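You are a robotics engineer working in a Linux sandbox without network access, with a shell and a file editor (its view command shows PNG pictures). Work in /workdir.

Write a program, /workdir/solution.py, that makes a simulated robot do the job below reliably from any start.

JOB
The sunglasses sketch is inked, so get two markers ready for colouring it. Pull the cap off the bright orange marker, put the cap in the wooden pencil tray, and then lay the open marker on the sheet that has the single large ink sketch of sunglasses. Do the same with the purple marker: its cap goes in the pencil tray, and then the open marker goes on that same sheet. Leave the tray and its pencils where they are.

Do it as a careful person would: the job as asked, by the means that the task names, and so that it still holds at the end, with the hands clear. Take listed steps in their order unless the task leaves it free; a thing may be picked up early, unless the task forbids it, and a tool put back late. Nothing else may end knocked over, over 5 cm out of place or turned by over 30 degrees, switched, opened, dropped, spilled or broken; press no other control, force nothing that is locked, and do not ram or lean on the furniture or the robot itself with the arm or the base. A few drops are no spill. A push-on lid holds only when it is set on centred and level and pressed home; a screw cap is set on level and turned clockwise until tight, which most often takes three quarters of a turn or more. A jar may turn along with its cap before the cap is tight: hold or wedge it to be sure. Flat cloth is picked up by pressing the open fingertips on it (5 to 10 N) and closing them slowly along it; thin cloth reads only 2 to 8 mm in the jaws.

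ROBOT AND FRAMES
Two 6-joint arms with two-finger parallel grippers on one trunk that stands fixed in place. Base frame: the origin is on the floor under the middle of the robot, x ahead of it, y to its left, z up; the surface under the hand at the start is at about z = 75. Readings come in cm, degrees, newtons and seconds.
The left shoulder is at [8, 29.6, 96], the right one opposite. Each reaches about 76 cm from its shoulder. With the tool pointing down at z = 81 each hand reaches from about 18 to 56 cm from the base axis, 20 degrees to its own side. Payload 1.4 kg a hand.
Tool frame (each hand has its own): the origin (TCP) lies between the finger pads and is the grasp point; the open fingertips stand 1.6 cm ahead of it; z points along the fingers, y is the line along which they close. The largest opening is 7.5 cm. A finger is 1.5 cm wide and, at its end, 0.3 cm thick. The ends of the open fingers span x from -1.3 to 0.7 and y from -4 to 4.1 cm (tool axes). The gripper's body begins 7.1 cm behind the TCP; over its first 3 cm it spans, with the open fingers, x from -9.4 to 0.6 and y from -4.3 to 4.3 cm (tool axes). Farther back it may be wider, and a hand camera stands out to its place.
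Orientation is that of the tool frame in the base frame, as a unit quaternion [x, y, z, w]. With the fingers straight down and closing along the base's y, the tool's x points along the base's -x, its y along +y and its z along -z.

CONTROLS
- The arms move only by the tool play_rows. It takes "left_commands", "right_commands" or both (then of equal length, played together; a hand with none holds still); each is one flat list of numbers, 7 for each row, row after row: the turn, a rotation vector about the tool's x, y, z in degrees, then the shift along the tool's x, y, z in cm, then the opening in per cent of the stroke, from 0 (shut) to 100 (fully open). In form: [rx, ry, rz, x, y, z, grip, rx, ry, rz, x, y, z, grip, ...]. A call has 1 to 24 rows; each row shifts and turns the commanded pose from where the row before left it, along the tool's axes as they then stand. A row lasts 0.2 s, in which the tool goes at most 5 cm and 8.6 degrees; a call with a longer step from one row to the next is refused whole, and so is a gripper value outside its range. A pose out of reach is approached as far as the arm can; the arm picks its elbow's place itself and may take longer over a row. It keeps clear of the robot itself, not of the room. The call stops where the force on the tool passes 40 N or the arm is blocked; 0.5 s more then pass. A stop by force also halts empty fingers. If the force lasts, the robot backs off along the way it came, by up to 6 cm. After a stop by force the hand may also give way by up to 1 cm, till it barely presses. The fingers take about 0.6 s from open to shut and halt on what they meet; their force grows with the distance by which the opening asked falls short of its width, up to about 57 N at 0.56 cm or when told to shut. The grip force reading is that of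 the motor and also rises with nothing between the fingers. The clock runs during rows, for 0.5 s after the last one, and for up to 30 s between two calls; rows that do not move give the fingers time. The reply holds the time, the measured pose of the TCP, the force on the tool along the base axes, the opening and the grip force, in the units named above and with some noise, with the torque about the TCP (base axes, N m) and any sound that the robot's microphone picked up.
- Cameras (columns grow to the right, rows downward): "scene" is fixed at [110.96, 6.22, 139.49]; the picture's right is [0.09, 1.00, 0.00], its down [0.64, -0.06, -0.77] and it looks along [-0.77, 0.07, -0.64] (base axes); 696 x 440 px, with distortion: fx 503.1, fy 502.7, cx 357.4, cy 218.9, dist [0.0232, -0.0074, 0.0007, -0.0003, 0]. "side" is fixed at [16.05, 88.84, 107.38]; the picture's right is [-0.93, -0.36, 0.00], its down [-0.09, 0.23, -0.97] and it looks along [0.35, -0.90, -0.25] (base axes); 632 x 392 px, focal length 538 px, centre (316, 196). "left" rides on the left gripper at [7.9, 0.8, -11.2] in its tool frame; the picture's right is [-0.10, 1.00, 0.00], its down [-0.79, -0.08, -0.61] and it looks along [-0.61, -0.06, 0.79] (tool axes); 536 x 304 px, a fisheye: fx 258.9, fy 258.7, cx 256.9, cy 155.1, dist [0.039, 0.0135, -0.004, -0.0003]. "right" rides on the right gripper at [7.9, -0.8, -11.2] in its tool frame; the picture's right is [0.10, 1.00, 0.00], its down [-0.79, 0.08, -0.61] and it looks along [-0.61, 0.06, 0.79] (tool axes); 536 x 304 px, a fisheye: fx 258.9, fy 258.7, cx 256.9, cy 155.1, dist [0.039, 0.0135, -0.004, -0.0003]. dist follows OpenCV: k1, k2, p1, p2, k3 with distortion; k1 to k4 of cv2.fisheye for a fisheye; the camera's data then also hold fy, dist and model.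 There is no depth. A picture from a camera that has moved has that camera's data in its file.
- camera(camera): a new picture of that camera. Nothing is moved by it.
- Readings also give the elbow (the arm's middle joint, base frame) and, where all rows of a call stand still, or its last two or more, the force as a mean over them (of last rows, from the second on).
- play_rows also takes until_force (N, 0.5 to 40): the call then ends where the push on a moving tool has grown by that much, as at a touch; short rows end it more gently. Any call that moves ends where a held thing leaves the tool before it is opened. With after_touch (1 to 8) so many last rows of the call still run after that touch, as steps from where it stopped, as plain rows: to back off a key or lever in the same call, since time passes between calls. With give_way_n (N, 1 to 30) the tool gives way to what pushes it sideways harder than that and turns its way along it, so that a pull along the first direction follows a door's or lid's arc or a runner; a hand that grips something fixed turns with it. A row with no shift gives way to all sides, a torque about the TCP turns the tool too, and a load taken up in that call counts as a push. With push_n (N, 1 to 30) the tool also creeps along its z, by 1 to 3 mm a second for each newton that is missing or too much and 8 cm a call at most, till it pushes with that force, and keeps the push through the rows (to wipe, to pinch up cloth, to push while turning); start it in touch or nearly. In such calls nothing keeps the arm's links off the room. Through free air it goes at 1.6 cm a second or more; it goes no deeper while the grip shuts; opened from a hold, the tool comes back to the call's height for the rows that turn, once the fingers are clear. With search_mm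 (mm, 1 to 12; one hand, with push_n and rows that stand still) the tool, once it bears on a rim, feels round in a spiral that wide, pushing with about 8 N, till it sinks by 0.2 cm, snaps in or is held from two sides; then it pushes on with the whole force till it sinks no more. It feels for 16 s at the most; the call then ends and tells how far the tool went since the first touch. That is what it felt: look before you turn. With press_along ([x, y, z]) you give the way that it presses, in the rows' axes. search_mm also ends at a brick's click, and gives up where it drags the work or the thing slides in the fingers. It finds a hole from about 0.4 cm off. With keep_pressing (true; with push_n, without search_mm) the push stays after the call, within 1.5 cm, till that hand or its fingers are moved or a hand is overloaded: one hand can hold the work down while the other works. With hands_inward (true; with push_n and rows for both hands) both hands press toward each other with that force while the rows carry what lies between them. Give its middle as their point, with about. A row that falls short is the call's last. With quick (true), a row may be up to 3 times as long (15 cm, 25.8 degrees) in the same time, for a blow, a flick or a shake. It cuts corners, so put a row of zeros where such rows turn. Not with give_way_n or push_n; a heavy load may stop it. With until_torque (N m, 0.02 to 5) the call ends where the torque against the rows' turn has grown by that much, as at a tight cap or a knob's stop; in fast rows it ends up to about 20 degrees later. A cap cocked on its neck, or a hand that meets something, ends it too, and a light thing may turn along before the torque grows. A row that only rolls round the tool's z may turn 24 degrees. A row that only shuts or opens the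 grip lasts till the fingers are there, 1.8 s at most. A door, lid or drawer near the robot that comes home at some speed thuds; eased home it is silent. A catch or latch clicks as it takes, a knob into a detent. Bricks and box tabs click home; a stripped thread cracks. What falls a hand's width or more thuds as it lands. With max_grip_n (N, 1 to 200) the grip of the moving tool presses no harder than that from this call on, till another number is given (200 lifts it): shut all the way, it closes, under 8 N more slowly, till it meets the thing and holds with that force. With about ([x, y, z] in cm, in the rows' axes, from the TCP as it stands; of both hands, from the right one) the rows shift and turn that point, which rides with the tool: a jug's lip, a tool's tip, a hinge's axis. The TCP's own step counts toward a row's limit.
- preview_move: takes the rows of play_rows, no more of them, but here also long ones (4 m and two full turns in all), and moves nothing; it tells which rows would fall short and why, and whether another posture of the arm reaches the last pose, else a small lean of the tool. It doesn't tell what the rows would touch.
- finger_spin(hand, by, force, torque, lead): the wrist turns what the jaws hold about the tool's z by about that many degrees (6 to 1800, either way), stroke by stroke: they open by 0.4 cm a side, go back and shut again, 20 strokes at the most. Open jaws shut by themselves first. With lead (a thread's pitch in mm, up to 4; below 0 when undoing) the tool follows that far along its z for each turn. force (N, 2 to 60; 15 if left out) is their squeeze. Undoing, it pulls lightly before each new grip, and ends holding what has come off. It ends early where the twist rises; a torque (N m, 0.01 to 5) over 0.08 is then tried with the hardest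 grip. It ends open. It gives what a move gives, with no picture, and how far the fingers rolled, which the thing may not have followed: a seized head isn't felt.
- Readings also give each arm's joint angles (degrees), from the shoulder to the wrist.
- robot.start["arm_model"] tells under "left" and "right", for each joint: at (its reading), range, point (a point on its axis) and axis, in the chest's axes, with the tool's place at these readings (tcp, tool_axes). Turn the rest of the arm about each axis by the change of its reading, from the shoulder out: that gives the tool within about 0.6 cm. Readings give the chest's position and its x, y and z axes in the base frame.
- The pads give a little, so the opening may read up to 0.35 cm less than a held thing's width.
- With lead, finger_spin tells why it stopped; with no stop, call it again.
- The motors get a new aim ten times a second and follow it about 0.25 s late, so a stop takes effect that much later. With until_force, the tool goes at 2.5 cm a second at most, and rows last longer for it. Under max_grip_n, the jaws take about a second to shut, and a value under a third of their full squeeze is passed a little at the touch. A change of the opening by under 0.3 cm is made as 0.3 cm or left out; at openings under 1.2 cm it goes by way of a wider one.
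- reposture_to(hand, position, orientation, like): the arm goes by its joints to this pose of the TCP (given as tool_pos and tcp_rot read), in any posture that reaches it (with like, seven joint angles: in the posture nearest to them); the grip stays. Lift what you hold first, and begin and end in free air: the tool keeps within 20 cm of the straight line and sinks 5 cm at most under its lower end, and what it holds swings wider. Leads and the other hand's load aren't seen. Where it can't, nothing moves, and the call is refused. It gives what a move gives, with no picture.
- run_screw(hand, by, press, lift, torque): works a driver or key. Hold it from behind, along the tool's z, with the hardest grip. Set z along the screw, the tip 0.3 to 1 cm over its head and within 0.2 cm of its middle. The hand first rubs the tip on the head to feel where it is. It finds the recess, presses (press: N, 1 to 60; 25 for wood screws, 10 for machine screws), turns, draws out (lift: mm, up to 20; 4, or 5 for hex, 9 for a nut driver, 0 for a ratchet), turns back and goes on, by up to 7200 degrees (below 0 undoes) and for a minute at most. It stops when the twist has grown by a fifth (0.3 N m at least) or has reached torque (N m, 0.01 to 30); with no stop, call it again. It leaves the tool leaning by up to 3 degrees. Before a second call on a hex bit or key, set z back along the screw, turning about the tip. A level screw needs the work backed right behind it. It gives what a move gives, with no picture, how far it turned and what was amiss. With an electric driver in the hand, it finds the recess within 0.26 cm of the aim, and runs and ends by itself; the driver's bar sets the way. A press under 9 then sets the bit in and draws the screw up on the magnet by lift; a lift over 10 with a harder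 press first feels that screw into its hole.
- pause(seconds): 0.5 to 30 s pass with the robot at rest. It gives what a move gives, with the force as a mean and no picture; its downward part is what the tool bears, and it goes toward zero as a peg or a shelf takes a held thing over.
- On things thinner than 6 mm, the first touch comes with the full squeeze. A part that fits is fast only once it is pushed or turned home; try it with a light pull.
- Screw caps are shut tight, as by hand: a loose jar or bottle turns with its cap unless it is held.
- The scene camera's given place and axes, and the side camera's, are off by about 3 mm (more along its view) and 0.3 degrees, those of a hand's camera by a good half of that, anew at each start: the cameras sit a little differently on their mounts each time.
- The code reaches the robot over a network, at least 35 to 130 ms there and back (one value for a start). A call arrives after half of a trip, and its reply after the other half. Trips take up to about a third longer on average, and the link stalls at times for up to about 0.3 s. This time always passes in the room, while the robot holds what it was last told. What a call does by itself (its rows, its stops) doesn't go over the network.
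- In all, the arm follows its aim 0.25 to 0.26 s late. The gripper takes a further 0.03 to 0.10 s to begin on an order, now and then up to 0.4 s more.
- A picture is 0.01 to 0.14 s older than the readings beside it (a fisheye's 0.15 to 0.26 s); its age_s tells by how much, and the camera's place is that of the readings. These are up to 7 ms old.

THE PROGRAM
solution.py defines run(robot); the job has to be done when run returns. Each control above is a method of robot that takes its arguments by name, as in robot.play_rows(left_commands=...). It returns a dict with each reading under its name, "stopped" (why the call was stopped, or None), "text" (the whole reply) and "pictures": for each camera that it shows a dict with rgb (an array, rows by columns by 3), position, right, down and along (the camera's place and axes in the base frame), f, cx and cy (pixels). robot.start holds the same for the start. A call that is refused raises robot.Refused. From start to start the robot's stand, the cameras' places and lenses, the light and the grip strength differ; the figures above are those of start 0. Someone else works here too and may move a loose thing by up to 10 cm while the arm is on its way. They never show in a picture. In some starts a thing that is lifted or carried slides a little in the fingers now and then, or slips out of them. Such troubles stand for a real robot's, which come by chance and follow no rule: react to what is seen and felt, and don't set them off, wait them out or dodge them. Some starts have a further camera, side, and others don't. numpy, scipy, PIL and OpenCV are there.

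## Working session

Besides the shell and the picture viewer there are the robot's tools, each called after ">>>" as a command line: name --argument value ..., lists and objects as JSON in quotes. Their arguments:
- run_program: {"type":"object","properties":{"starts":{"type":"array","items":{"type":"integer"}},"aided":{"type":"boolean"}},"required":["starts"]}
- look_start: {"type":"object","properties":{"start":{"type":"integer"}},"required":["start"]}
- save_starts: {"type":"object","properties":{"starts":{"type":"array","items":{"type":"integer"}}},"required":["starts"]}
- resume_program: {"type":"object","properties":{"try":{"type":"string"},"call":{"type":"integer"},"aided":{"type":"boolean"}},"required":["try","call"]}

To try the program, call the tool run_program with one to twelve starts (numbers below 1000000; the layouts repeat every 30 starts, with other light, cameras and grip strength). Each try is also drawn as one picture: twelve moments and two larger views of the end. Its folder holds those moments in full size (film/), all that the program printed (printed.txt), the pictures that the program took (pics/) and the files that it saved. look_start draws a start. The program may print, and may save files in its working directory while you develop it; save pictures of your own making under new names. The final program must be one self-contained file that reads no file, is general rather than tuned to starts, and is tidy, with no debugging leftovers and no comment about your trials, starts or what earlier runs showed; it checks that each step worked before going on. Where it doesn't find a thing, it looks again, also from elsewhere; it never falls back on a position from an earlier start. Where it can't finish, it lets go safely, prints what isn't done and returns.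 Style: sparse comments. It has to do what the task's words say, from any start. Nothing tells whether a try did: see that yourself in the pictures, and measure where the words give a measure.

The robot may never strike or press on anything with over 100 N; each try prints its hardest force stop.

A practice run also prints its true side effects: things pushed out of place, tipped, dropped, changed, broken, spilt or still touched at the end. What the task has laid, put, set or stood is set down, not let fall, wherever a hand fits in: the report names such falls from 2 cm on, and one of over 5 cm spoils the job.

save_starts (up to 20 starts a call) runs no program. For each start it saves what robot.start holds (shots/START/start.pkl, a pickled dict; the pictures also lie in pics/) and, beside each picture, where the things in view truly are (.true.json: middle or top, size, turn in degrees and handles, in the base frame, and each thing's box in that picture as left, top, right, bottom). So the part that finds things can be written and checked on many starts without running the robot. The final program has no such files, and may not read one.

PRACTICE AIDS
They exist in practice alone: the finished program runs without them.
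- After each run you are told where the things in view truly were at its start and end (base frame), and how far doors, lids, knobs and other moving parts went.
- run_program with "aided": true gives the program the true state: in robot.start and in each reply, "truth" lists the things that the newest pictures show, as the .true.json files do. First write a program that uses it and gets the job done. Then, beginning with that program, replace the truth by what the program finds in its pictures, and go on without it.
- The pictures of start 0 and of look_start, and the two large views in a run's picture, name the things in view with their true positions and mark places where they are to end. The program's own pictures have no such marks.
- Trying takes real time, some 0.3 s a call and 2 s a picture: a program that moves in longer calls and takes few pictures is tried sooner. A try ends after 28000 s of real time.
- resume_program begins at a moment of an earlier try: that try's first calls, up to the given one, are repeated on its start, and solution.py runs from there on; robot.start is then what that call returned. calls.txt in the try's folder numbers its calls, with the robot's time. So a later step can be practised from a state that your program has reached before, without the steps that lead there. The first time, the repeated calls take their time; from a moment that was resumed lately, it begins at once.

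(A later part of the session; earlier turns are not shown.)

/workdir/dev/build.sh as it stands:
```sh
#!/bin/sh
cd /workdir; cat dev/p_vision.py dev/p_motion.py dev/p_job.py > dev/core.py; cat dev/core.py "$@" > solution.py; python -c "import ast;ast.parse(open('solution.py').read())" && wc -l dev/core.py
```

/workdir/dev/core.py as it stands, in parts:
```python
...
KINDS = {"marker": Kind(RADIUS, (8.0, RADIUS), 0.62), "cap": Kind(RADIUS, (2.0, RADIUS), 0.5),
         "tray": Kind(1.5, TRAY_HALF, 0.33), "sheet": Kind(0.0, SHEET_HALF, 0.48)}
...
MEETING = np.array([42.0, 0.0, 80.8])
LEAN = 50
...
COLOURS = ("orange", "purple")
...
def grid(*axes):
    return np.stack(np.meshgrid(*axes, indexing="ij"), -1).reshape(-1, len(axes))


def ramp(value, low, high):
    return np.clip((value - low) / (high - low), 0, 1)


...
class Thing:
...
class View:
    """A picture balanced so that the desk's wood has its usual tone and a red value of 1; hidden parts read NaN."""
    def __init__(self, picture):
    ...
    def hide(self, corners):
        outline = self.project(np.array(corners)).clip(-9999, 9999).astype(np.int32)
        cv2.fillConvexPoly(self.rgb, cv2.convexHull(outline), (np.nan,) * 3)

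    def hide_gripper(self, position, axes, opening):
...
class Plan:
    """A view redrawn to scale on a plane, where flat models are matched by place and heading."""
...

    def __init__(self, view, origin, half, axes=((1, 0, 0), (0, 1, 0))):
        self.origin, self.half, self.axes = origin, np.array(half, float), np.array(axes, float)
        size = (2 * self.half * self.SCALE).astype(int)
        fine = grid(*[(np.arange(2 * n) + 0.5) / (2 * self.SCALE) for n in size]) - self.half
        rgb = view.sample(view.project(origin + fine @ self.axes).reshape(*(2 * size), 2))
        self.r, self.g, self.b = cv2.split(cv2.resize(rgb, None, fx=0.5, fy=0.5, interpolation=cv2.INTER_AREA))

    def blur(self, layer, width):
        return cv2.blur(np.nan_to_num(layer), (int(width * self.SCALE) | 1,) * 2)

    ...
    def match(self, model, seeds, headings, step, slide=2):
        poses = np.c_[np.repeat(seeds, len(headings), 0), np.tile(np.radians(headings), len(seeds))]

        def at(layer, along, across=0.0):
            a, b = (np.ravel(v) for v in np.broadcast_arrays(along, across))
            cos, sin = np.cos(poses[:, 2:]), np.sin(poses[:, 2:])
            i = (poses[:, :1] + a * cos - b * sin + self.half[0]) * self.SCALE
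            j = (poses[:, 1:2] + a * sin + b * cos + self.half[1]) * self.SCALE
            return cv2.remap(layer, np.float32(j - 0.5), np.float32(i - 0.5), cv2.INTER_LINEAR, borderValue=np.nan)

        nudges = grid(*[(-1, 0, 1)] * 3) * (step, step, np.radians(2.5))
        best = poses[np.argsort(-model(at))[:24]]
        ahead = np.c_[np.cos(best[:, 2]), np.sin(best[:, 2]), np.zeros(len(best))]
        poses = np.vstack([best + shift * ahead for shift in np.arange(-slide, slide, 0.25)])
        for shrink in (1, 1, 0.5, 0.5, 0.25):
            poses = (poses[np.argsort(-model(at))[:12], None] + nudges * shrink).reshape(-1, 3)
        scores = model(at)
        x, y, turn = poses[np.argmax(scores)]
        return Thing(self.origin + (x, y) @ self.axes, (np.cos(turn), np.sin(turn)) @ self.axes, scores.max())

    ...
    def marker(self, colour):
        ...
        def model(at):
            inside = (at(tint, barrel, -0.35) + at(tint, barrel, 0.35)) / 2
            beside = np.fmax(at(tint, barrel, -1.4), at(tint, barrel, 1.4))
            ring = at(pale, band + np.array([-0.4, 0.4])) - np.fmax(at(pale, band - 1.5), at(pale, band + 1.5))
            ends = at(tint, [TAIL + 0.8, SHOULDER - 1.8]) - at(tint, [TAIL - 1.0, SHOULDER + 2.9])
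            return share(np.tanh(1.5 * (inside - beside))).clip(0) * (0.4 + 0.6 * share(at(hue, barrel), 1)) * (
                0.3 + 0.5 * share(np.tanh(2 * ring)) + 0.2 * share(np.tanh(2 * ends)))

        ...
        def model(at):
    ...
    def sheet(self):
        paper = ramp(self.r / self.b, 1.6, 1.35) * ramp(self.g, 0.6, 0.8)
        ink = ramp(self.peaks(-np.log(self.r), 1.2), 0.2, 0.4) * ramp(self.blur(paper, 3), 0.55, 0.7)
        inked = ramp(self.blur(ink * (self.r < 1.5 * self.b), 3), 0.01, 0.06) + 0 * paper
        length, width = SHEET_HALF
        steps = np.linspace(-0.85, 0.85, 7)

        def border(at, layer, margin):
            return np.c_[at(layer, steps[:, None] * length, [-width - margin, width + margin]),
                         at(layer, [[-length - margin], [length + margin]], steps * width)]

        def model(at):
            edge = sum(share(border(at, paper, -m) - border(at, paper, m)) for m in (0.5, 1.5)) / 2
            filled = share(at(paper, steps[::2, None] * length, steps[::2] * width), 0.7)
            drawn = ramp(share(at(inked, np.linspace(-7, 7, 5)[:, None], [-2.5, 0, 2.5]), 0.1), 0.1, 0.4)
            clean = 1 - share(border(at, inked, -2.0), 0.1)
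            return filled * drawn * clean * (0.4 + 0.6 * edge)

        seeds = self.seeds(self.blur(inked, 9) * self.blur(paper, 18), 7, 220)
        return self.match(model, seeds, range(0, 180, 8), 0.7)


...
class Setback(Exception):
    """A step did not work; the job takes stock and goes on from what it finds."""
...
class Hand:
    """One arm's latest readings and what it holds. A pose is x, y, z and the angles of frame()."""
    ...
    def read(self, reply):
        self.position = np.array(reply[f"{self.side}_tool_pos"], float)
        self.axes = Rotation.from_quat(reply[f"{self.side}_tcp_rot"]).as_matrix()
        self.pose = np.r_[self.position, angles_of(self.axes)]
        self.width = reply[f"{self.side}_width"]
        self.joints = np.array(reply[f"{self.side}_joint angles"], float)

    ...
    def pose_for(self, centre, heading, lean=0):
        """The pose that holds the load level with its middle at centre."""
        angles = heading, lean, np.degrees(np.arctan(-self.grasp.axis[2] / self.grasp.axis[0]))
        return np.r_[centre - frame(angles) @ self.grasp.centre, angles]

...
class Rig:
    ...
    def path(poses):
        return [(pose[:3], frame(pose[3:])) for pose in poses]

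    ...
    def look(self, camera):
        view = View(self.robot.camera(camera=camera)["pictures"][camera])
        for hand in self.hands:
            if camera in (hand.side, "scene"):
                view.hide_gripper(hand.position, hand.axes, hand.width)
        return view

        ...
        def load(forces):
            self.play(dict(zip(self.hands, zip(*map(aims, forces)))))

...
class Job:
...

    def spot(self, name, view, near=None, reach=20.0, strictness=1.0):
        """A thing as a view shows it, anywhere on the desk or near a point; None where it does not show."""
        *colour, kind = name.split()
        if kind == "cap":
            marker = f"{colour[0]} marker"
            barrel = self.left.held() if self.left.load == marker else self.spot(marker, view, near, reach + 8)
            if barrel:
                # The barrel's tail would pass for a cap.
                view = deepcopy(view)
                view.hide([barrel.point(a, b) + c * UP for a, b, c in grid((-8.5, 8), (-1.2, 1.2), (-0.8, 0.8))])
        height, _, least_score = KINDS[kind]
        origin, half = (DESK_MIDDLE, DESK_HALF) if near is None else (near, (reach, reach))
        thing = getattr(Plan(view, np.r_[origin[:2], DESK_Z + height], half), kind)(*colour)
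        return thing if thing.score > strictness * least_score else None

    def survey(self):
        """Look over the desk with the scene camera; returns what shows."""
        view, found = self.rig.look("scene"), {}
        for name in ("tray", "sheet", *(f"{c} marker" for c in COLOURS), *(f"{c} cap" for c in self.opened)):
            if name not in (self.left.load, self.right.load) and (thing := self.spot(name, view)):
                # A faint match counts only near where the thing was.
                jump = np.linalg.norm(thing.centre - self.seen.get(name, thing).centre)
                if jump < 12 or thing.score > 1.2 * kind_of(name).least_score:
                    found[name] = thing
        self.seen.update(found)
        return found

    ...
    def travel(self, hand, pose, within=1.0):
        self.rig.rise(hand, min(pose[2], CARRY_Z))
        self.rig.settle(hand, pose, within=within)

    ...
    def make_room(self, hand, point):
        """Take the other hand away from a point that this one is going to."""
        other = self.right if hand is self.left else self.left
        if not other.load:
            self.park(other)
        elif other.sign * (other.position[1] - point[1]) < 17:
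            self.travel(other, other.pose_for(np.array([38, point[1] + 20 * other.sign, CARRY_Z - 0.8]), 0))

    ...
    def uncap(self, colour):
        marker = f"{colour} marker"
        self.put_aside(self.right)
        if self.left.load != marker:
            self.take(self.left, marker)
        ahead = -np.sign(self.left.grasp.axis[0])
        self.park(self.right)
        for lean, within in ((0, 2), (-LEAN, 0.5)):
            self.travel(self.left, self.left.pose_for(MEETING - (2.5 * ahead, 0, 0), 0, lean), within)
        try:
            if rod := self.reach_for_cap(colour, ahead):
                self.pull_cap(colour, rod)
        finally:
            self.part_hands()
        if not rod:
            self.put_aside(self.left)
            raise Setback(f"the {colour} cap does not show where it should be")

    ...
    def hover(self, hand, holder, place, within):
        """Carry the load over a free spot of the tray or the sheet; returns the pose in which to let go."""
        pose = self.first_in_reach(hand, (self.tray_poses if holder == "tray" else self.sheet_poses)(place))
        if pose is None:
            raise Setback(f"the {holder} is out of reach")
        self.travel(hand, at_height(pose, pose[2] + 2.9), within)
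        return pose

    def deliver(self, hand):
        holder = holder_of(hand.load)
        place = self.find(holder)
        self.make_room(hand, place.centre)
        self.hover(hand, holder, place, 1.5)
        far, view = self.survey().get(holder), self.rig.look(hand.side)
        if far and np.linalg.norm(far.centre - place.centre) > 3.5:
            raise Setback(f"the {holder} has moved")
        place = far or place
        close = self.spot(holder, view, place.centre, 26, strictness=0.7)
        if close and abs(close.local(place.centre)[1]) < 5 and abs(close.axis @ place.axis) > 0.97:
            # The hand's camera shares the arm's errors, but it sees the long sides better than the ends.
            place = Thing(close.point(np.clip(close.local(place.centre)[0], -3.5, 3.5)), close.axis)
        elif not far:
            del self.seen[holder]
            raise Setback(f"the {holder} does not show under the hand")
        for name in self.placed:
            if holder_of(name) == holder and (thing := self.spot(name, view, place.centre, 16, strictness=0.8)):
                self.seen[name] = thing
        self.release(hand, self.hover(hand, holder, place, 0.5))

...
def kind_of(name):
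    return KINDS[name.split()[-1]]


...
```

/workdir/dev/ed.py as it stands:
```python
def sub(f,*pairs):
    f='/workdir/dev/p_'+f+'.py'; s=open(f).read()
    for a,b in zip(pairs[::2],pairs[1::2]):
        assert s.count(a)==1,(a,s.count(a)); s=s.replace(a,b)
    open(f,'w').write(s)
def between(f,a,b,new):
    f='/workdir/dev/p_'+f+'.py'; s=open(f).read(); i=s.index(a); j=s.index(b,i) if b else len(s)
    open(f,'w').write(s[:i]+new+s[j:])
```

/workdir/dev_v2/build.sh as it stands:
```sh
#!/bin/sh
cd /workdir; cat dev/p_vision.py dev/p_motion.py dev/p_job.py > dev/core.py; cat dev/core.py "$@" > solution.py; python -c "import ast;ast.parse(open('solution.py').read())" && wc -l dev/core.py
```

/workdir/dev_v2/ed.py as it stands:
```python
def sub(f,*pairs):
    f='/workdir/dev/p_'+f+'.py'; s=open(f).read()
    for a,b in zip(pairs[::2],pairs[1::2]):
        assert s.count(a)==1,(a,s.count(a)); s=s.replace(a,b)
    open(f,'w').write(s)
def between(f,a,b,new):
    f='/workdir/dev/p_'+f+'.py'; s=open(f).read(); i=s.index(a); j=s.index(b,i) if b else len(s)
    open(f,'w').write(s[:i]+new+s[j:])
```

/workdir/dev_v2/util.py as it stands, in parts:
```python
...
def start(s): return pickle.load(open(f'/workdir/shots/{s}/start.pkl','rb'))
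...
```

View /workdir/view/a.png

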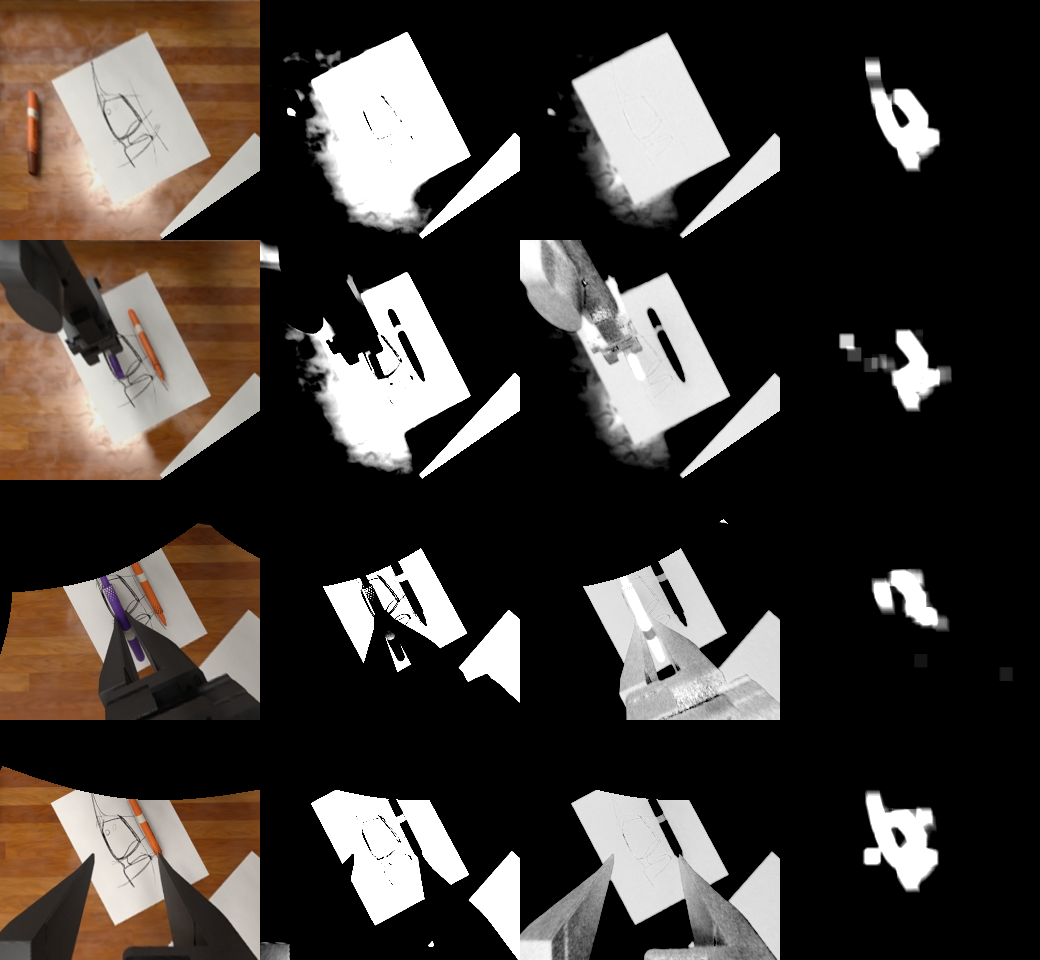

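```bash
cd /workdir && cp dev/core.py dev/old_core.py && python - <<'E'
import sys; sys.path.insert(0,'dev')
from ed import *
sub('vision','''        inked = ramp(self.blur(ink * (self.r < 1.5 * self.b), 3), 0.01, 0.06) + 0 * paper
''','''        inked = ramp(self.blur(ink * (self.r < 1.5 * self.b), 3), 0.01, 0.06) + 0 * paper
        if (near_ink := paper * inked > 0.5).any():
            # Glare on the desk is as pale as the paper, but warmer.
            warmth = np.log(self.r ** 2 / (self.g * self.b))
            paper *= ramp(warmth - np.median(warmth[near_ink]), 0.3, 0.1)
        inked = inked
''','''        inked = inked
''','',
'''    def __init__(self, view, origin, half, axes=((1, 0, 0), (0, 1, 0))):
        self.origin, self.half, self.axes = origin, np.array(half, float), np.array(axes, float)
''','''    def __init__(self, view, origin, half, axes=((1, 0, 0), (0, 1, 0)), expected=None):
        self.origin, self.half, self.axes = origin, np.array(half, float), np.array(axes, float)
        self.expected = expected
''',
'''        nudges = grid(*[(-1, 0, 1)] * 3) * (step, step, np.radians(2.5))
        best = poses[np.argsort(-model(at))[:24]]
''','''        def rate():
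            if not self.expected:
                return model(at)
            # Away from where the thing is expected, a match has to be clearer.
            away = np.linalg.norm(poses[:, :2] - self.axes @ (self.expected.centre - self.origin), axis=1)
            return model(at) * (1 - 0.2 * ramp(away, 1.5, 3.5))

        nudges = grid(*[(-1, 0, 1)] * 3) * (step, step, np.radians(2.5))
        best = poses[np.argsort(-rate())[:24]]
''','poses[np.argsort(-model(at))[:12], None]','poses[np.argsort(-rate())[:12], None]','scores = model(at)','scores = rate()')
E
dev/build.sh; cat > dev/t24.py <<'E'
import sys,glob,json,pickle,os,re; sys.path.insert(0,'dev')
import core as N, old_core as O, numpy as np, cv2
from scipy.spatial.transform import Rotation
from util import start,truth
np.set_printoptions(precision=2,suppress=True,linewidth=170)
S0=start(0)
def y0(run):
    p=json.load(open(run+'/pics/000_scene.json')); p['rgb']=cv2.imread(run+'/pics/000_scene.png')[:,:,::-1]
    return 6+5*round((N.Plan(N.View(p),N.DESK_MIDDLE+.76*N.UP,N.DESK_HALF).marker('purple').centre[1]+3)/5)
def view(M,p,r,arm):
    v=M.View(p)
    for h in ('left','right') if r else ():
        v.hide_gripper(np.array(r[h+'_tool_pos']),Rotation.from_quat(r[h+'_tcp_rot']).as_matrix(),r[h+'_width'])
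        if arm:
            H=N.Hand(h,S0); H.read(r); turn,shift,pts=np.eye(3),H.chest,[]
            for point,axis,angle in zip(H.model['point'],H.model['axis'],H.joints-H.model['at']):
                pts.append(turn@point+shift); turn=turn@Rotation.from_rotvec(angle*np.array(axis),degrees=True).as_matrix(); shift=pts[-1]-turn@point
            cube=N.grid(*[(-3.5,3.5)]*3)
            for a,b in zip(pts[2:],pts[3:]): v.hide(np.r_[a+cube,b+cube])
    return v
def one(run):
    y=y0(run); out=[]; items=[]
    for f in sorted(glob.glob(run+'/s*_scene.pkl')):
        d=pickle.load(open(f,'rb')); items.append((f,d['scene'],d['r']))
    if not items:
        for f in sorted(glob.glob(run+'/pics/*scene.png'))[:26]:
            p=json.load(open(f[:-3]+'json')); p['rgb']=cv2.imread(f)[:,:,::-1]; items.append((f,p,None))
    for f,p,r in items[:26]:
        for kind,c in (('sheet',(43,y+19,75)),('tray',(43,y-24,76.5))):
            c=np.array(c,float); o=np.r_[43,8,c[2]]; E=N.Thing(c+(.4,.4,0),N.UP)
            for tag,M,arm,kw in (('old',O,0,{}),('new',N,0,{}),('prior',N,0,dict(expected=E)),('arm+prior',N,1,dict(expected=E))):
                if tag=='new' and kind=='tray' or arm and not r: continue
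                t=getattr(M.Plan(view(M,p,r,arm),o,N.DESK_HALF,**kw),kind)()
                out.append((kind,tag,bool(r),f,t.score,np.linalg.norm(t.centre-c)))
    return out
if __name__=='__main__':
    from multiprocessing import Pool
    cv2.setNumThreads(1)
    R=sum(Pool(2).map(one,sorted(glob.glob('runs/013_*')+glob.glob('runs/022_*')+glob.glob('runs/025_*')),1),[])
    for k in sorted({r[:3] for r in R}):
        A=np.array([r[4:] for r in R if r[:3]==k]); th=N.KINDS[k[0]].least_score; acc=A[:,0]>th
        print(k,len(A),'unseen',(~acc).sum(),'wrong>2',(acc&(A[:,1]>2)).sum(),'>3.5',(acc&(A[:,1]>3.5)).sum(),'scores',np.percentile(A[A[:,1]<2,0],[0,5,50]))
    for r in [r for r in R if r[1]=='prior' and r[5]>2 and r[4]>N.KINDS[r[0]].least_score][:10]: print(r)
E
time OMP_NUM_THREADS=1 python dev/t24.py
```

```text
931 dev/core.py
('sheet', 'arm+prior', True) 248 unseen 0 wrong>2 0 >3.5 0 scores [0.55 0.62 0.81]
('sheet', 'new', False) 224 unseen 4 wrong>2 9 >3.5 0 scores [0.51 0.59 0.88]
('sheet', 'new', True) 248 unseen 0 wrong>2 1 >3.5 0 scores [0.51 0.62 0.81]
('sheet', 'old', False) 224 unseen 4 wrong>2 16 >3.5 10 scores [0.52 0.56 0.86]
('sheet', 'old', True) 248 unseen 0 wrong>2 1 >3.5 0 scores [0.49 0.61 0.79]
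('sheet', 'prior', False) 224 unseen 4 wrong>2 4 >3.5 0 scores [0.51 0.59 0.88]
('sheet', 'prior', True) 248 unseen 0 wrong>2 0 >3.5 0 scores [0.51 0.62 0.81]
('tray', 'arm+prior', True) 248 unseen 8 wrong>2 1 >3.5 0 scores [0.31 0.37 0.73]
('tray', 'old', False) 224 unseen 2 wrong>2 8 >3.5 1 scores [0.27 0.48 0.77]
('tray', 'old', True) 248 unseen 7 wrong>2 4 >3.5 0 scores [0.33 0.4  0.74]
('tray', 'prior', False) 224 unseen 2 wrong>2 1 >3.5 0 scores [0.27 0.44 0.77]
('tray', 'prior', True) 248 unseen 9 wrong>2 1 >3.5 0 scores [0.2  0.36 0.73]
('tray', 'prior', True, 'runs/013_start26/s138_scene.pkl', np.float64(0.4584571119021767), np.float64(2.1944888356972787))
('sheet', 'prior', False, 'runs/025_start3628/pics/048_scene.png', np.float64(0.8194710744897877), np.float64(2.061535442434136))
('sheet', 'prior', False, 'runs/025_start3628/pics/051_scene.png', np.float64(0.8199630787500825), np.float64(2.061535442434136))
('sheet', 'prior', False, 'runs/025_start3628/pics/065_scene.png', np.float64(0.8205451115578287), np.float64(2.061535442434136))
('sheet', 'prior', False, 'runs/025_start3628/pics/069_scene.png', np.float64(0.8194641851456896), np.float64(2.061535442434136))
('tray', 'prior', False, 'runs/025_start7062/pics/134_scene.png', np.float64(0.5119457716541272), np.float64(2.1231241720634255))
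real	3m46.844s
user	6m39.013s
sys	0m47.518s
```

```bash
cd /workdir && python - <<'E'
import sys; sys.path.insert(0,'dev')
from ed import *
sub('job','''    def spot(self, name, view, near=None, reach=20.0, strictness=1.0):''','''    def spot(self, name, view, near=None, reach=20.0, strictness=1.0, expected=None):''',
'''DESK_Z + height], half), kind)(*colour)''','''DESK_Z + height], half, expected=expected), kind)(*colour)''',
'''        for name in ("tray", "sheet", *(f"{c} marker" for c in COLOURS), *(f"{c} cap" for c in self.opened)):
            if name not in (self.left.load, self.right.load) and (thing := self.spot(name, view)):
                # A faint match counts only near where the thing was.
                jump = np.linalg.norm(thing.centre - self.seen.get(name, thing).centre)
                if jump < 12 or thing.score > 1.2 * kind_of(name).least_score:
                    found[name] = thing
        self.seen.update(found)
''','''        found = {name: self.spot(name, view, expected=self.seen.get(name)) for name in ("tray", "sheet")}
        for name in [f"{c} marker" for c in COLOURS] + [f"{c} cap" for c in self.opened]:
            if name not in (self.left.load, self.right.load):
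                found[name] = self.spot(name, view)
        found = {name: thing for name, thing in found.items() if thing}
        self.seen.update(found)
''','''        view, found = self.rig.look("scene"), {}
''','''        view = self.rig.look("scene")
''','''        self.make_room(hand, place.centre)
        self.hover(hand, holder, place, 1.5)
        far, view = self.survey().get(holder), self.rig.look(hand.side)
        if far and np.linalg.norm(far.centre - place.centre) > 3.5:
            raise Setback(f"the {holder} has moved")
        place = far or place
''','''        for _ in range(3):
            self.make_room(hand, place.centre)
            self.hover(hand, holder, place, 1.5)
            far = self.survey().get(holder)
            before, place = place, far or place
            if np.linalg.norm(place.centre - before.centre) < 3.5:
                break
        view = self.rig.look(hand.side)
''')
E
dev/build.sh dev/spy.py; grep -n "least_score" dev/core.py; for c in scene left; do python dev/t4.py $c | grep "^s " | cut -c1-230; done; python dev/t20.py | grep sheet
```

```text
932 dev/core.py
29:Kind = namedtuple("Kind", "height half least_score")
552:        height, _, least_score = KINDS[kind]
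555:        return thing if thing.score > strictness * least_score else None
s 0.10s 100 mean [-0.1  -0.05  0.43] sd [0.51 0.44 0.51] scores [0.61 0.62 0.75 0.75] 0.96 BAD []
s 0.10s 100 mean [-0.24 -0.23  0.27] sd [1.33 1.35 2.62] scores [0.42 0.43 0.44 0.49] 0.76 BAD []
('left', 'deliver', 'sheet') 72 base 0.5 spoilt [0.42 0.48 0.58] below 4 off 6 worst [1.03 0.96 1.05 1.12 1.13 0.88]
('left', 'inspect', 'sheet') 72 base 0.6 spoilt [0.44 0.6  0.66] below 1 off 1 worst [1.14 0.87 1.02 1.65 0.89 0.49]
('left', 'sightings', 'sheet') 12 base 0.33 spoilt [0.21 0.24 0.41] below 6 off 6 worst [0.95 0.95 0.98 0.91 0.99 0.96]
('scene', 'survey', 'sheet') 114 base 0.6 spoilt [0.59 0.62 0.92] below 0 off 0 worst [0.94 1.03 0.97 0.66 1.05 1.01]
```

>>> run_program --starts '[6951,8173,12617]' --aided true

```text
start 6951: the program ran to its end; ended at 170 s after 167 calls; force stops 0; side effects: none; picture: runs/026_start6951/film.png
truly, at the start (base frame, cm): carrot orange marker middle [46.5, 11.0, 75.8], turned -90.0 degrees; pencil tray top [43.0, -13.0, 75.4], turned -90.0 degrees; sunglasses sketch middle [43.0, 30.0, 75.0], its own corners [[25.6, 33.2, 75.0], [35.5, 14.0, 75.0], [60.4, 26.8, 75.0], [50.5, 46.0, 75.0]], 100% lying open; grape purple marker middle [32.5, 2.0, 75.8], turned -90.0 degrees; red 2B pencil middle [42.9, -13.0, 75.7], turned 90.0 degrees; pencil tray middle [43.0, -13.0, 75.8], turned -90.0 degrees; white 2H pencil middle [42.7, -15.1, 75.7], turned 90.0 degrees; green HB pencil middle [43.1, -10.9, 75.7], turned 90.0 degrees; grape purple marker cap middle [26.1, 2.0, 75.8], turned -90.0 degrees; carrot orange marker cap middle [52.9, 11.0, 75.8], turned -90.0 degrees; black felt pen cap middle [63.6, -26.2, 75.7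], turned -120.0 degrees; eraser middle [58.0, -41.0, 75.6], turned -20.0 degrees
truly, at the end (base frame, cm): carrot orange marker middle [40.7, 33.0, 75.8], turned -61.0 degrees; pencil tray top [43.0, -13.0, 75.4], turned -90.0 degrees; sunglasses sketch middle [43.0, 30.0, 75.0], its own corners [[25.6, 33.2, 75.0], [35.5, 14.0, 75.0], [60.4, 26.8, 75.0], [50.5, 46.0, 75.0]], 100% lying open; grape purple marker middle [44.9, 26.8, 75.8], turned -56.0 degrees; carrot orange marker cap middle [39.1, -14.0, 76.1], turned -64.0 degrees; white 2H pencil middle [42.7, -15.3, 75.7], turned 90.0 degrees; grape purple marker cap middle [45.7, -14.2, 76.1], turned -94.0 degrees; pencil tray middle [43.0, -13.0, 75.8], turned -90.0 degrees; red 2B pencil middle [42.9, -12.9, 75.7], turned 90.0 degrees; green HB pencil middle [43.1, -10.9, 75.7], turned 90.0 degrees; eraser middle [58.0, -41.0, 75.6], turned -20.0 degrees; caliper slide middle [57.7, -51.7, 75.3], slid to 0.0 (shut 0.0, open 15.0); black felt pen cap middle [63.6, -26.2, 75.7], turned -120.0 degrees; caliper middle [57.4, -58.4, 75.2], turned -90.0 degrees; blank sheet middle [63.4, 53.2, 75.0], its own corners [[60.4, 70.6, 75.0], [45.8, 54.7, 75.0], [66.3, 35.8, 75.0], [81.0, 51.7, 75.0]], 100% lying open
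truly, parts that move: caliper slide slides from 0 (shut) to 150 (open) mm: 0 at the start, 0 to 0 on the way, 0 at the end; ruler roller turns from 0 (shut) to 360 (open) degrees: 0.1 at the start, 0.1 to 0.1 on the way, 0.1 at the end
calls 167 time 169.4

start 8173: the program ran to its end; ended at 165 s after 164 calls; force stops 0; side effects: none; picture: runs/026_start8173/film.png
truly, at the start (base frame, cm): carrot orange marker middle [46.5, 6.0, 75.8], turned -90.0 degrees; pencil tray top [43.0, -18.0, 75.4], turned -90.0 degrees; sunglasses sketch middle [43.0, 25.0, 75.0], its own corners [[25.6, 28.2, 75.0], [35.5, 9.0, 75.0], [60.4, 21.8, 75.0], [50.5, 41.0, 75.0]], 100% lying open; grape purple marker middle [32.5, -3.0, 75.8], turned -90.0 degrees; carrot orange marker cap middle [52.9, 6.0, 75.8], turned -90.0 degrees; grape purple marker cap middle [26.1, -3.0, 75.8], turned -90.0 degrees; green HB pencil middle [43.1, -15.9, 75.7], turned 90.0 degrees; red 2B pencil middle [42.9, -18.0, 75.7], turned 90.0 degrees; pencil tray middle [43.0, -18.0, 75.8], turned -90.0 degrees; white 2H pencil middle [42.7, -20.1, 75.7], turned 90.0 degrees
truly, at the end (base frame, cm): carrot orange marker middle [41.6, 27.3, 75.8], turned -74.0 degrees; pencil tray top [43.0, -18.0, 75.4], turned -90.0 degrees; sunglasses sketch middle [43.0, 25.0, 75.0], its own corners [[25.6, 28.2, 75.0], [35.5, 9.0, 75.0], [60.4, 21.8, 75.0], [50.5, 41.0, 75.0]], 100% lying open; grape purple marker middle [43.9, 20.5, 75.8], turned -57.0 degrees; carrot orange marker cap middle [40.9, -19.0, 76.1], turned 2.0 degrees; white 2H pencil middle [42.7, -20.1, 75.7], turned 90.0 degrees; pencil tray middle [43.0, -18.0, 75.8], turned -90.0 degrees; red 2B pencil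 middle [42.9, -17.9, 75.7], turned 90.0 degrees; grape purple marker cap middle [46.2, -19.0, 76.1], turned 89.0 degrees; green HB pencil middle [43.1, -15.9, 75.7], turned 90.0 degrees; eraser middle [58.0, -46.0, 75.6], turned -20.0 degrees; black felt pen cap middle [63.6, -31.2, 75.7], turned -120.0 degrees; caliper slide middle [57.7, -56.7, 75.3], slid to 0.0 (shut 0.0, open 15.0); blank sheet middle [63.4, 48.2, 75.0], its own corners [[60.4, 65.6, 75.0], [45.8, 49.7, 75.0], [66.3, 30.8, 75.0], [81.0, 46.7, 75.0]], 100% lying open; caliper middle [57.4, -63.4, 75.2], turned -90.0 degrees
truly, parts that move: caliper slide slides from 0 (shut) to 150 (open) mm: 0 at the start, 0 to 0 on the way, 0 at the end; ruler roller turns from 0 (shut) to 360 (open) degrees: 0.1 at the start, 0.1 to 0.1 on the way, 0.1 at the end
Setback: the left hand fell short.
calls 164 time 164.5

start 12617: the program ran to its end; ended at 170 s after 163 calls; force stops 0; side effects: none; picture: runs/026_start12617/film.png
truly, at the start (base frame, cm): carrot orange marker middle [46.5, 11.0, 75.8], turned -90.0 degrees; pencil tray top [43.0, -13.0, 75.4], turned -90.0 degrees; sunglasses sketch middle [43.0, 30.0, 75.0], its own corners [[25.6, 33.2, 75.0], [35.5, 14.0, 75.0], [60.4, 26.8, 75.0], [50.5, 46.0, 75.0]], 100% lying open; grape purple marker middle [32.5, 2.0, 75.8], turned -90.0 degrees; pencil tray middle [43.0, -13.0, 75.8], turned -90.0 degrees; white 2H pencil middle [42.7, -15.1, 75.7], turned 90.0 degrees; red 2B pencil middle [42.9, -13.0, 75.7], turned 90.0 degrees; green HB pencil middle [43.1, -10.9, 75.7], turned 90.0 degrees; grape purple marker cap middle [26.1, 2.0, 75.8], turned -90.0 degrees; carrot orange marker cap middle [52.9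, 11.0, 75.8], turned -90.0 degrees; black felt pen cap middle [63.6, -26.2, 75.7], turned -120.0 degrees; blank sheet middle [63.4, 53.2, 75.0], its own corners [[60.4, 70.6, 75.0], [45.8, 54.7, 75.0], [66.3, 35.8, 75.0], [81.0, 51.7, 75.0]], 100% lying open; eraser middle [58.0, -41.0, 75.6], turned -20.0 degrees
truly, at the end (base frame, cm): carrot orange marker middle [40.6, 32.0, 75.8], turned -56.0 degrees; pencil tray top [43.0, -13.0, 75.4], turned -90.0 degrees; sunglasses sketch middle [43.0, 30.0, 75.0], its own corners [[25.6, 33.2, 75.0], [35.5, 14.0, 75.0], [60.4, 26.8, 75.0], [50.5, 46.0, 75.0]], 100% lying open; grape purple marker middle [43.8, 26.5, 75.8], turned -62.0 degrees; white 2H pencil middle [42.7, -15.1, 75.7], turned 90.0 degrees; carrot orange marker cap middle [40.5, -12.0, 76.1], turned 0.0 degrees; red 2B pencil middle [42.8, -13.4, 75.7], turned 90.0 degrees; pencil tray middle [43.0, -13.0, 75.8], turned -90.0 degrees; grape purple marker cap middle [46.4, -12.2, 76.1], turned 98.0 degrees; green HB pencil middle [43.1, -10.8, 75.7], turned 89.0 degrees; eraser middle [58.0, -41.0, 75.6], turned -20.0 degrees; caliper slide middle [57.7, -51.7, 75.3], slid to 0.0 (shut 0.0, open 15.0); caliper middle [57.4, -58.4, 75.2], turned -90.0 degrees; black felt pen cap middle [63.6, -26.2, 75.7], turned -120.0 degrees; blank sheet middle [63.4, 53.2, 75.0], its own corners [[60.4, 70.6, 75.0], [45.8, 54.7, 75.0], [66.3, 35.8, 75.0], [81.0, 51.7, 75.0]], 100% lying open
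truly, parts that move: caliper slide slides from 0 (shut) to 150 (open) mm: 0 at the start, 0 to 0 on the way, 0 at the end; ruler roller turns from 0 (shut) to 360 (open) degrees: 0.1 at the start, 0.1 to 0.1 on the way, 0.1 at the end
calls 163 time 169.4
```

```bash
cd /workdir && grep -B7 -A10 SETBACK runs/026_start8173/trace.txt | sed "s/ ('ca.*//; s/ ('gr.*//" | cut -c1-330; grep -n "stop\|slip\|left the" runs/025_start12617/calls.txt | head -5
```

```text
92 89.0 uncap>take>close_on>lower L[34.43, -5.9, 77.28][0, 0, 0] w3.9 F[2, -4, 3]
93 89.9 uncap>take>close_on>grip>play L[34.31, -5.84, 77.17][0, 0, 0] w1.43 F[-5, 5, 2]
94 91.3 uncap>take>close_on>rise>settle L[34.07, -5.41, 79.21][0, 1, -1] w1.43 F[-3, 3, -2]
95 92.5 uncap>take>close_on>rise>settle L[34.44, -5.91, 80.92][0, 0, 0] w1.43 F[4, -4, -2]
96 94.0 uncap>travel>settle L[46.66, -2.14, 82.59][0, -4, 6] w1.43 F[-4, 4, -1] left hand out of reach, approached as far as the arm can: row 5 (row 5: joint 4 at its end (1 is at the shoulder); short by 1.0 cm and 0.0 degrees)
97 95.0 uncap>travel>settle L[46.66, -1.29, 81.5][0, -3, 4] w1.43 F[-1, 2, -2] left hand out of reach, approached as far as the arm can: row 2 (row 2: joint 4 at its end (1 is at the shoulder); short by 0.5 cm and 2.0 degrees)
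98 97.1 uncap>travel>settle L[42.03, 3.03, 80.91][9, -43, -12] w1.43 F[8, -2, -4]
SETBACK the left hand fell short
99 99.5 uncap>travel>settle L[47.46, -1.22, 82.65][0, -5, 5] w1.43 F[-5, 3, 1]
100 100.7 uncap>travel>settle L[46.25, -0.58, 80.95][0, -2, 3] w1.43 F[-3, 2, -3]
101 102.8 uncap>travel>settle L[42.4, 2.48, 81.49][8, -43, -11] w1.43 F[7, -2, -2]
102 104.4 uncap>travel>settle L[45.5, 0.59, 82.34][-1, -50, 2] w1.43 F[-5, 1, 2]
103 105.3 uncap>travel>settle L[45.34, 0.53, 81.06][0, -50, 0] w1.43 F[-4, 2, 1]
104 108.3 uncap>reach_for_cap>settle R[37.31, -6.5, 86.28][0, 50, 0] w5.6 F[-4, -2, 1]
105 CAM right uncap>reach_for_cap>sight_cap>look
      capped_end purple [43.03 -0.54 79.98] 178.6 0.02 score 0.82
      fit_rod [43.01 -0.43 79.89] 177.6 0.01 score 1.0
106 109.7 uncap>reach_for_cap>settle R[36.08, -2.91, 82.92][-2, 51, -1] w5.6 F[0, 0, 2]
```

```bash
cd /workdir && grep -h "out of reach" runs/02[2-6]*/trace.txt | grep -v PREVIEW | awk '{print $3}' | sort | uniq -c; python - <<'E'
import sys; sys.path.insert(0,'dev')
from ed import *
sub('job','''        for lean, within in ((0, 2), (-LEAN, 0.5)):
            self.travel(self.left, self.left.pose_for(MEETING - (2.5 * ahead, 0, 0), 0, lean), within)
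''','''        self.travel(self.left, self.left.pose_for(MEETING + (-5, 3, 0), 0), within=2)
        self.travel(self.left, self.left.pose_for(MEETING - (2.5 * ahead, 0, 0), 0, -LEAN), within=0.5)
''')
E
dev/build.sh dev/spy.py; python - <<'E'
import cv2,glob,numpy as np
fs=sorted(glob.glob('/workdir/runs/025_start12617/pics/*left.png')); print([f[-12:-9] for f in fs])
E
```

```text
     13 uncap>travel>settle
932 dev/core.py
['000', '006', '009', '076', '081', '086', '099', '113', '119', '123', '189', '203']
```

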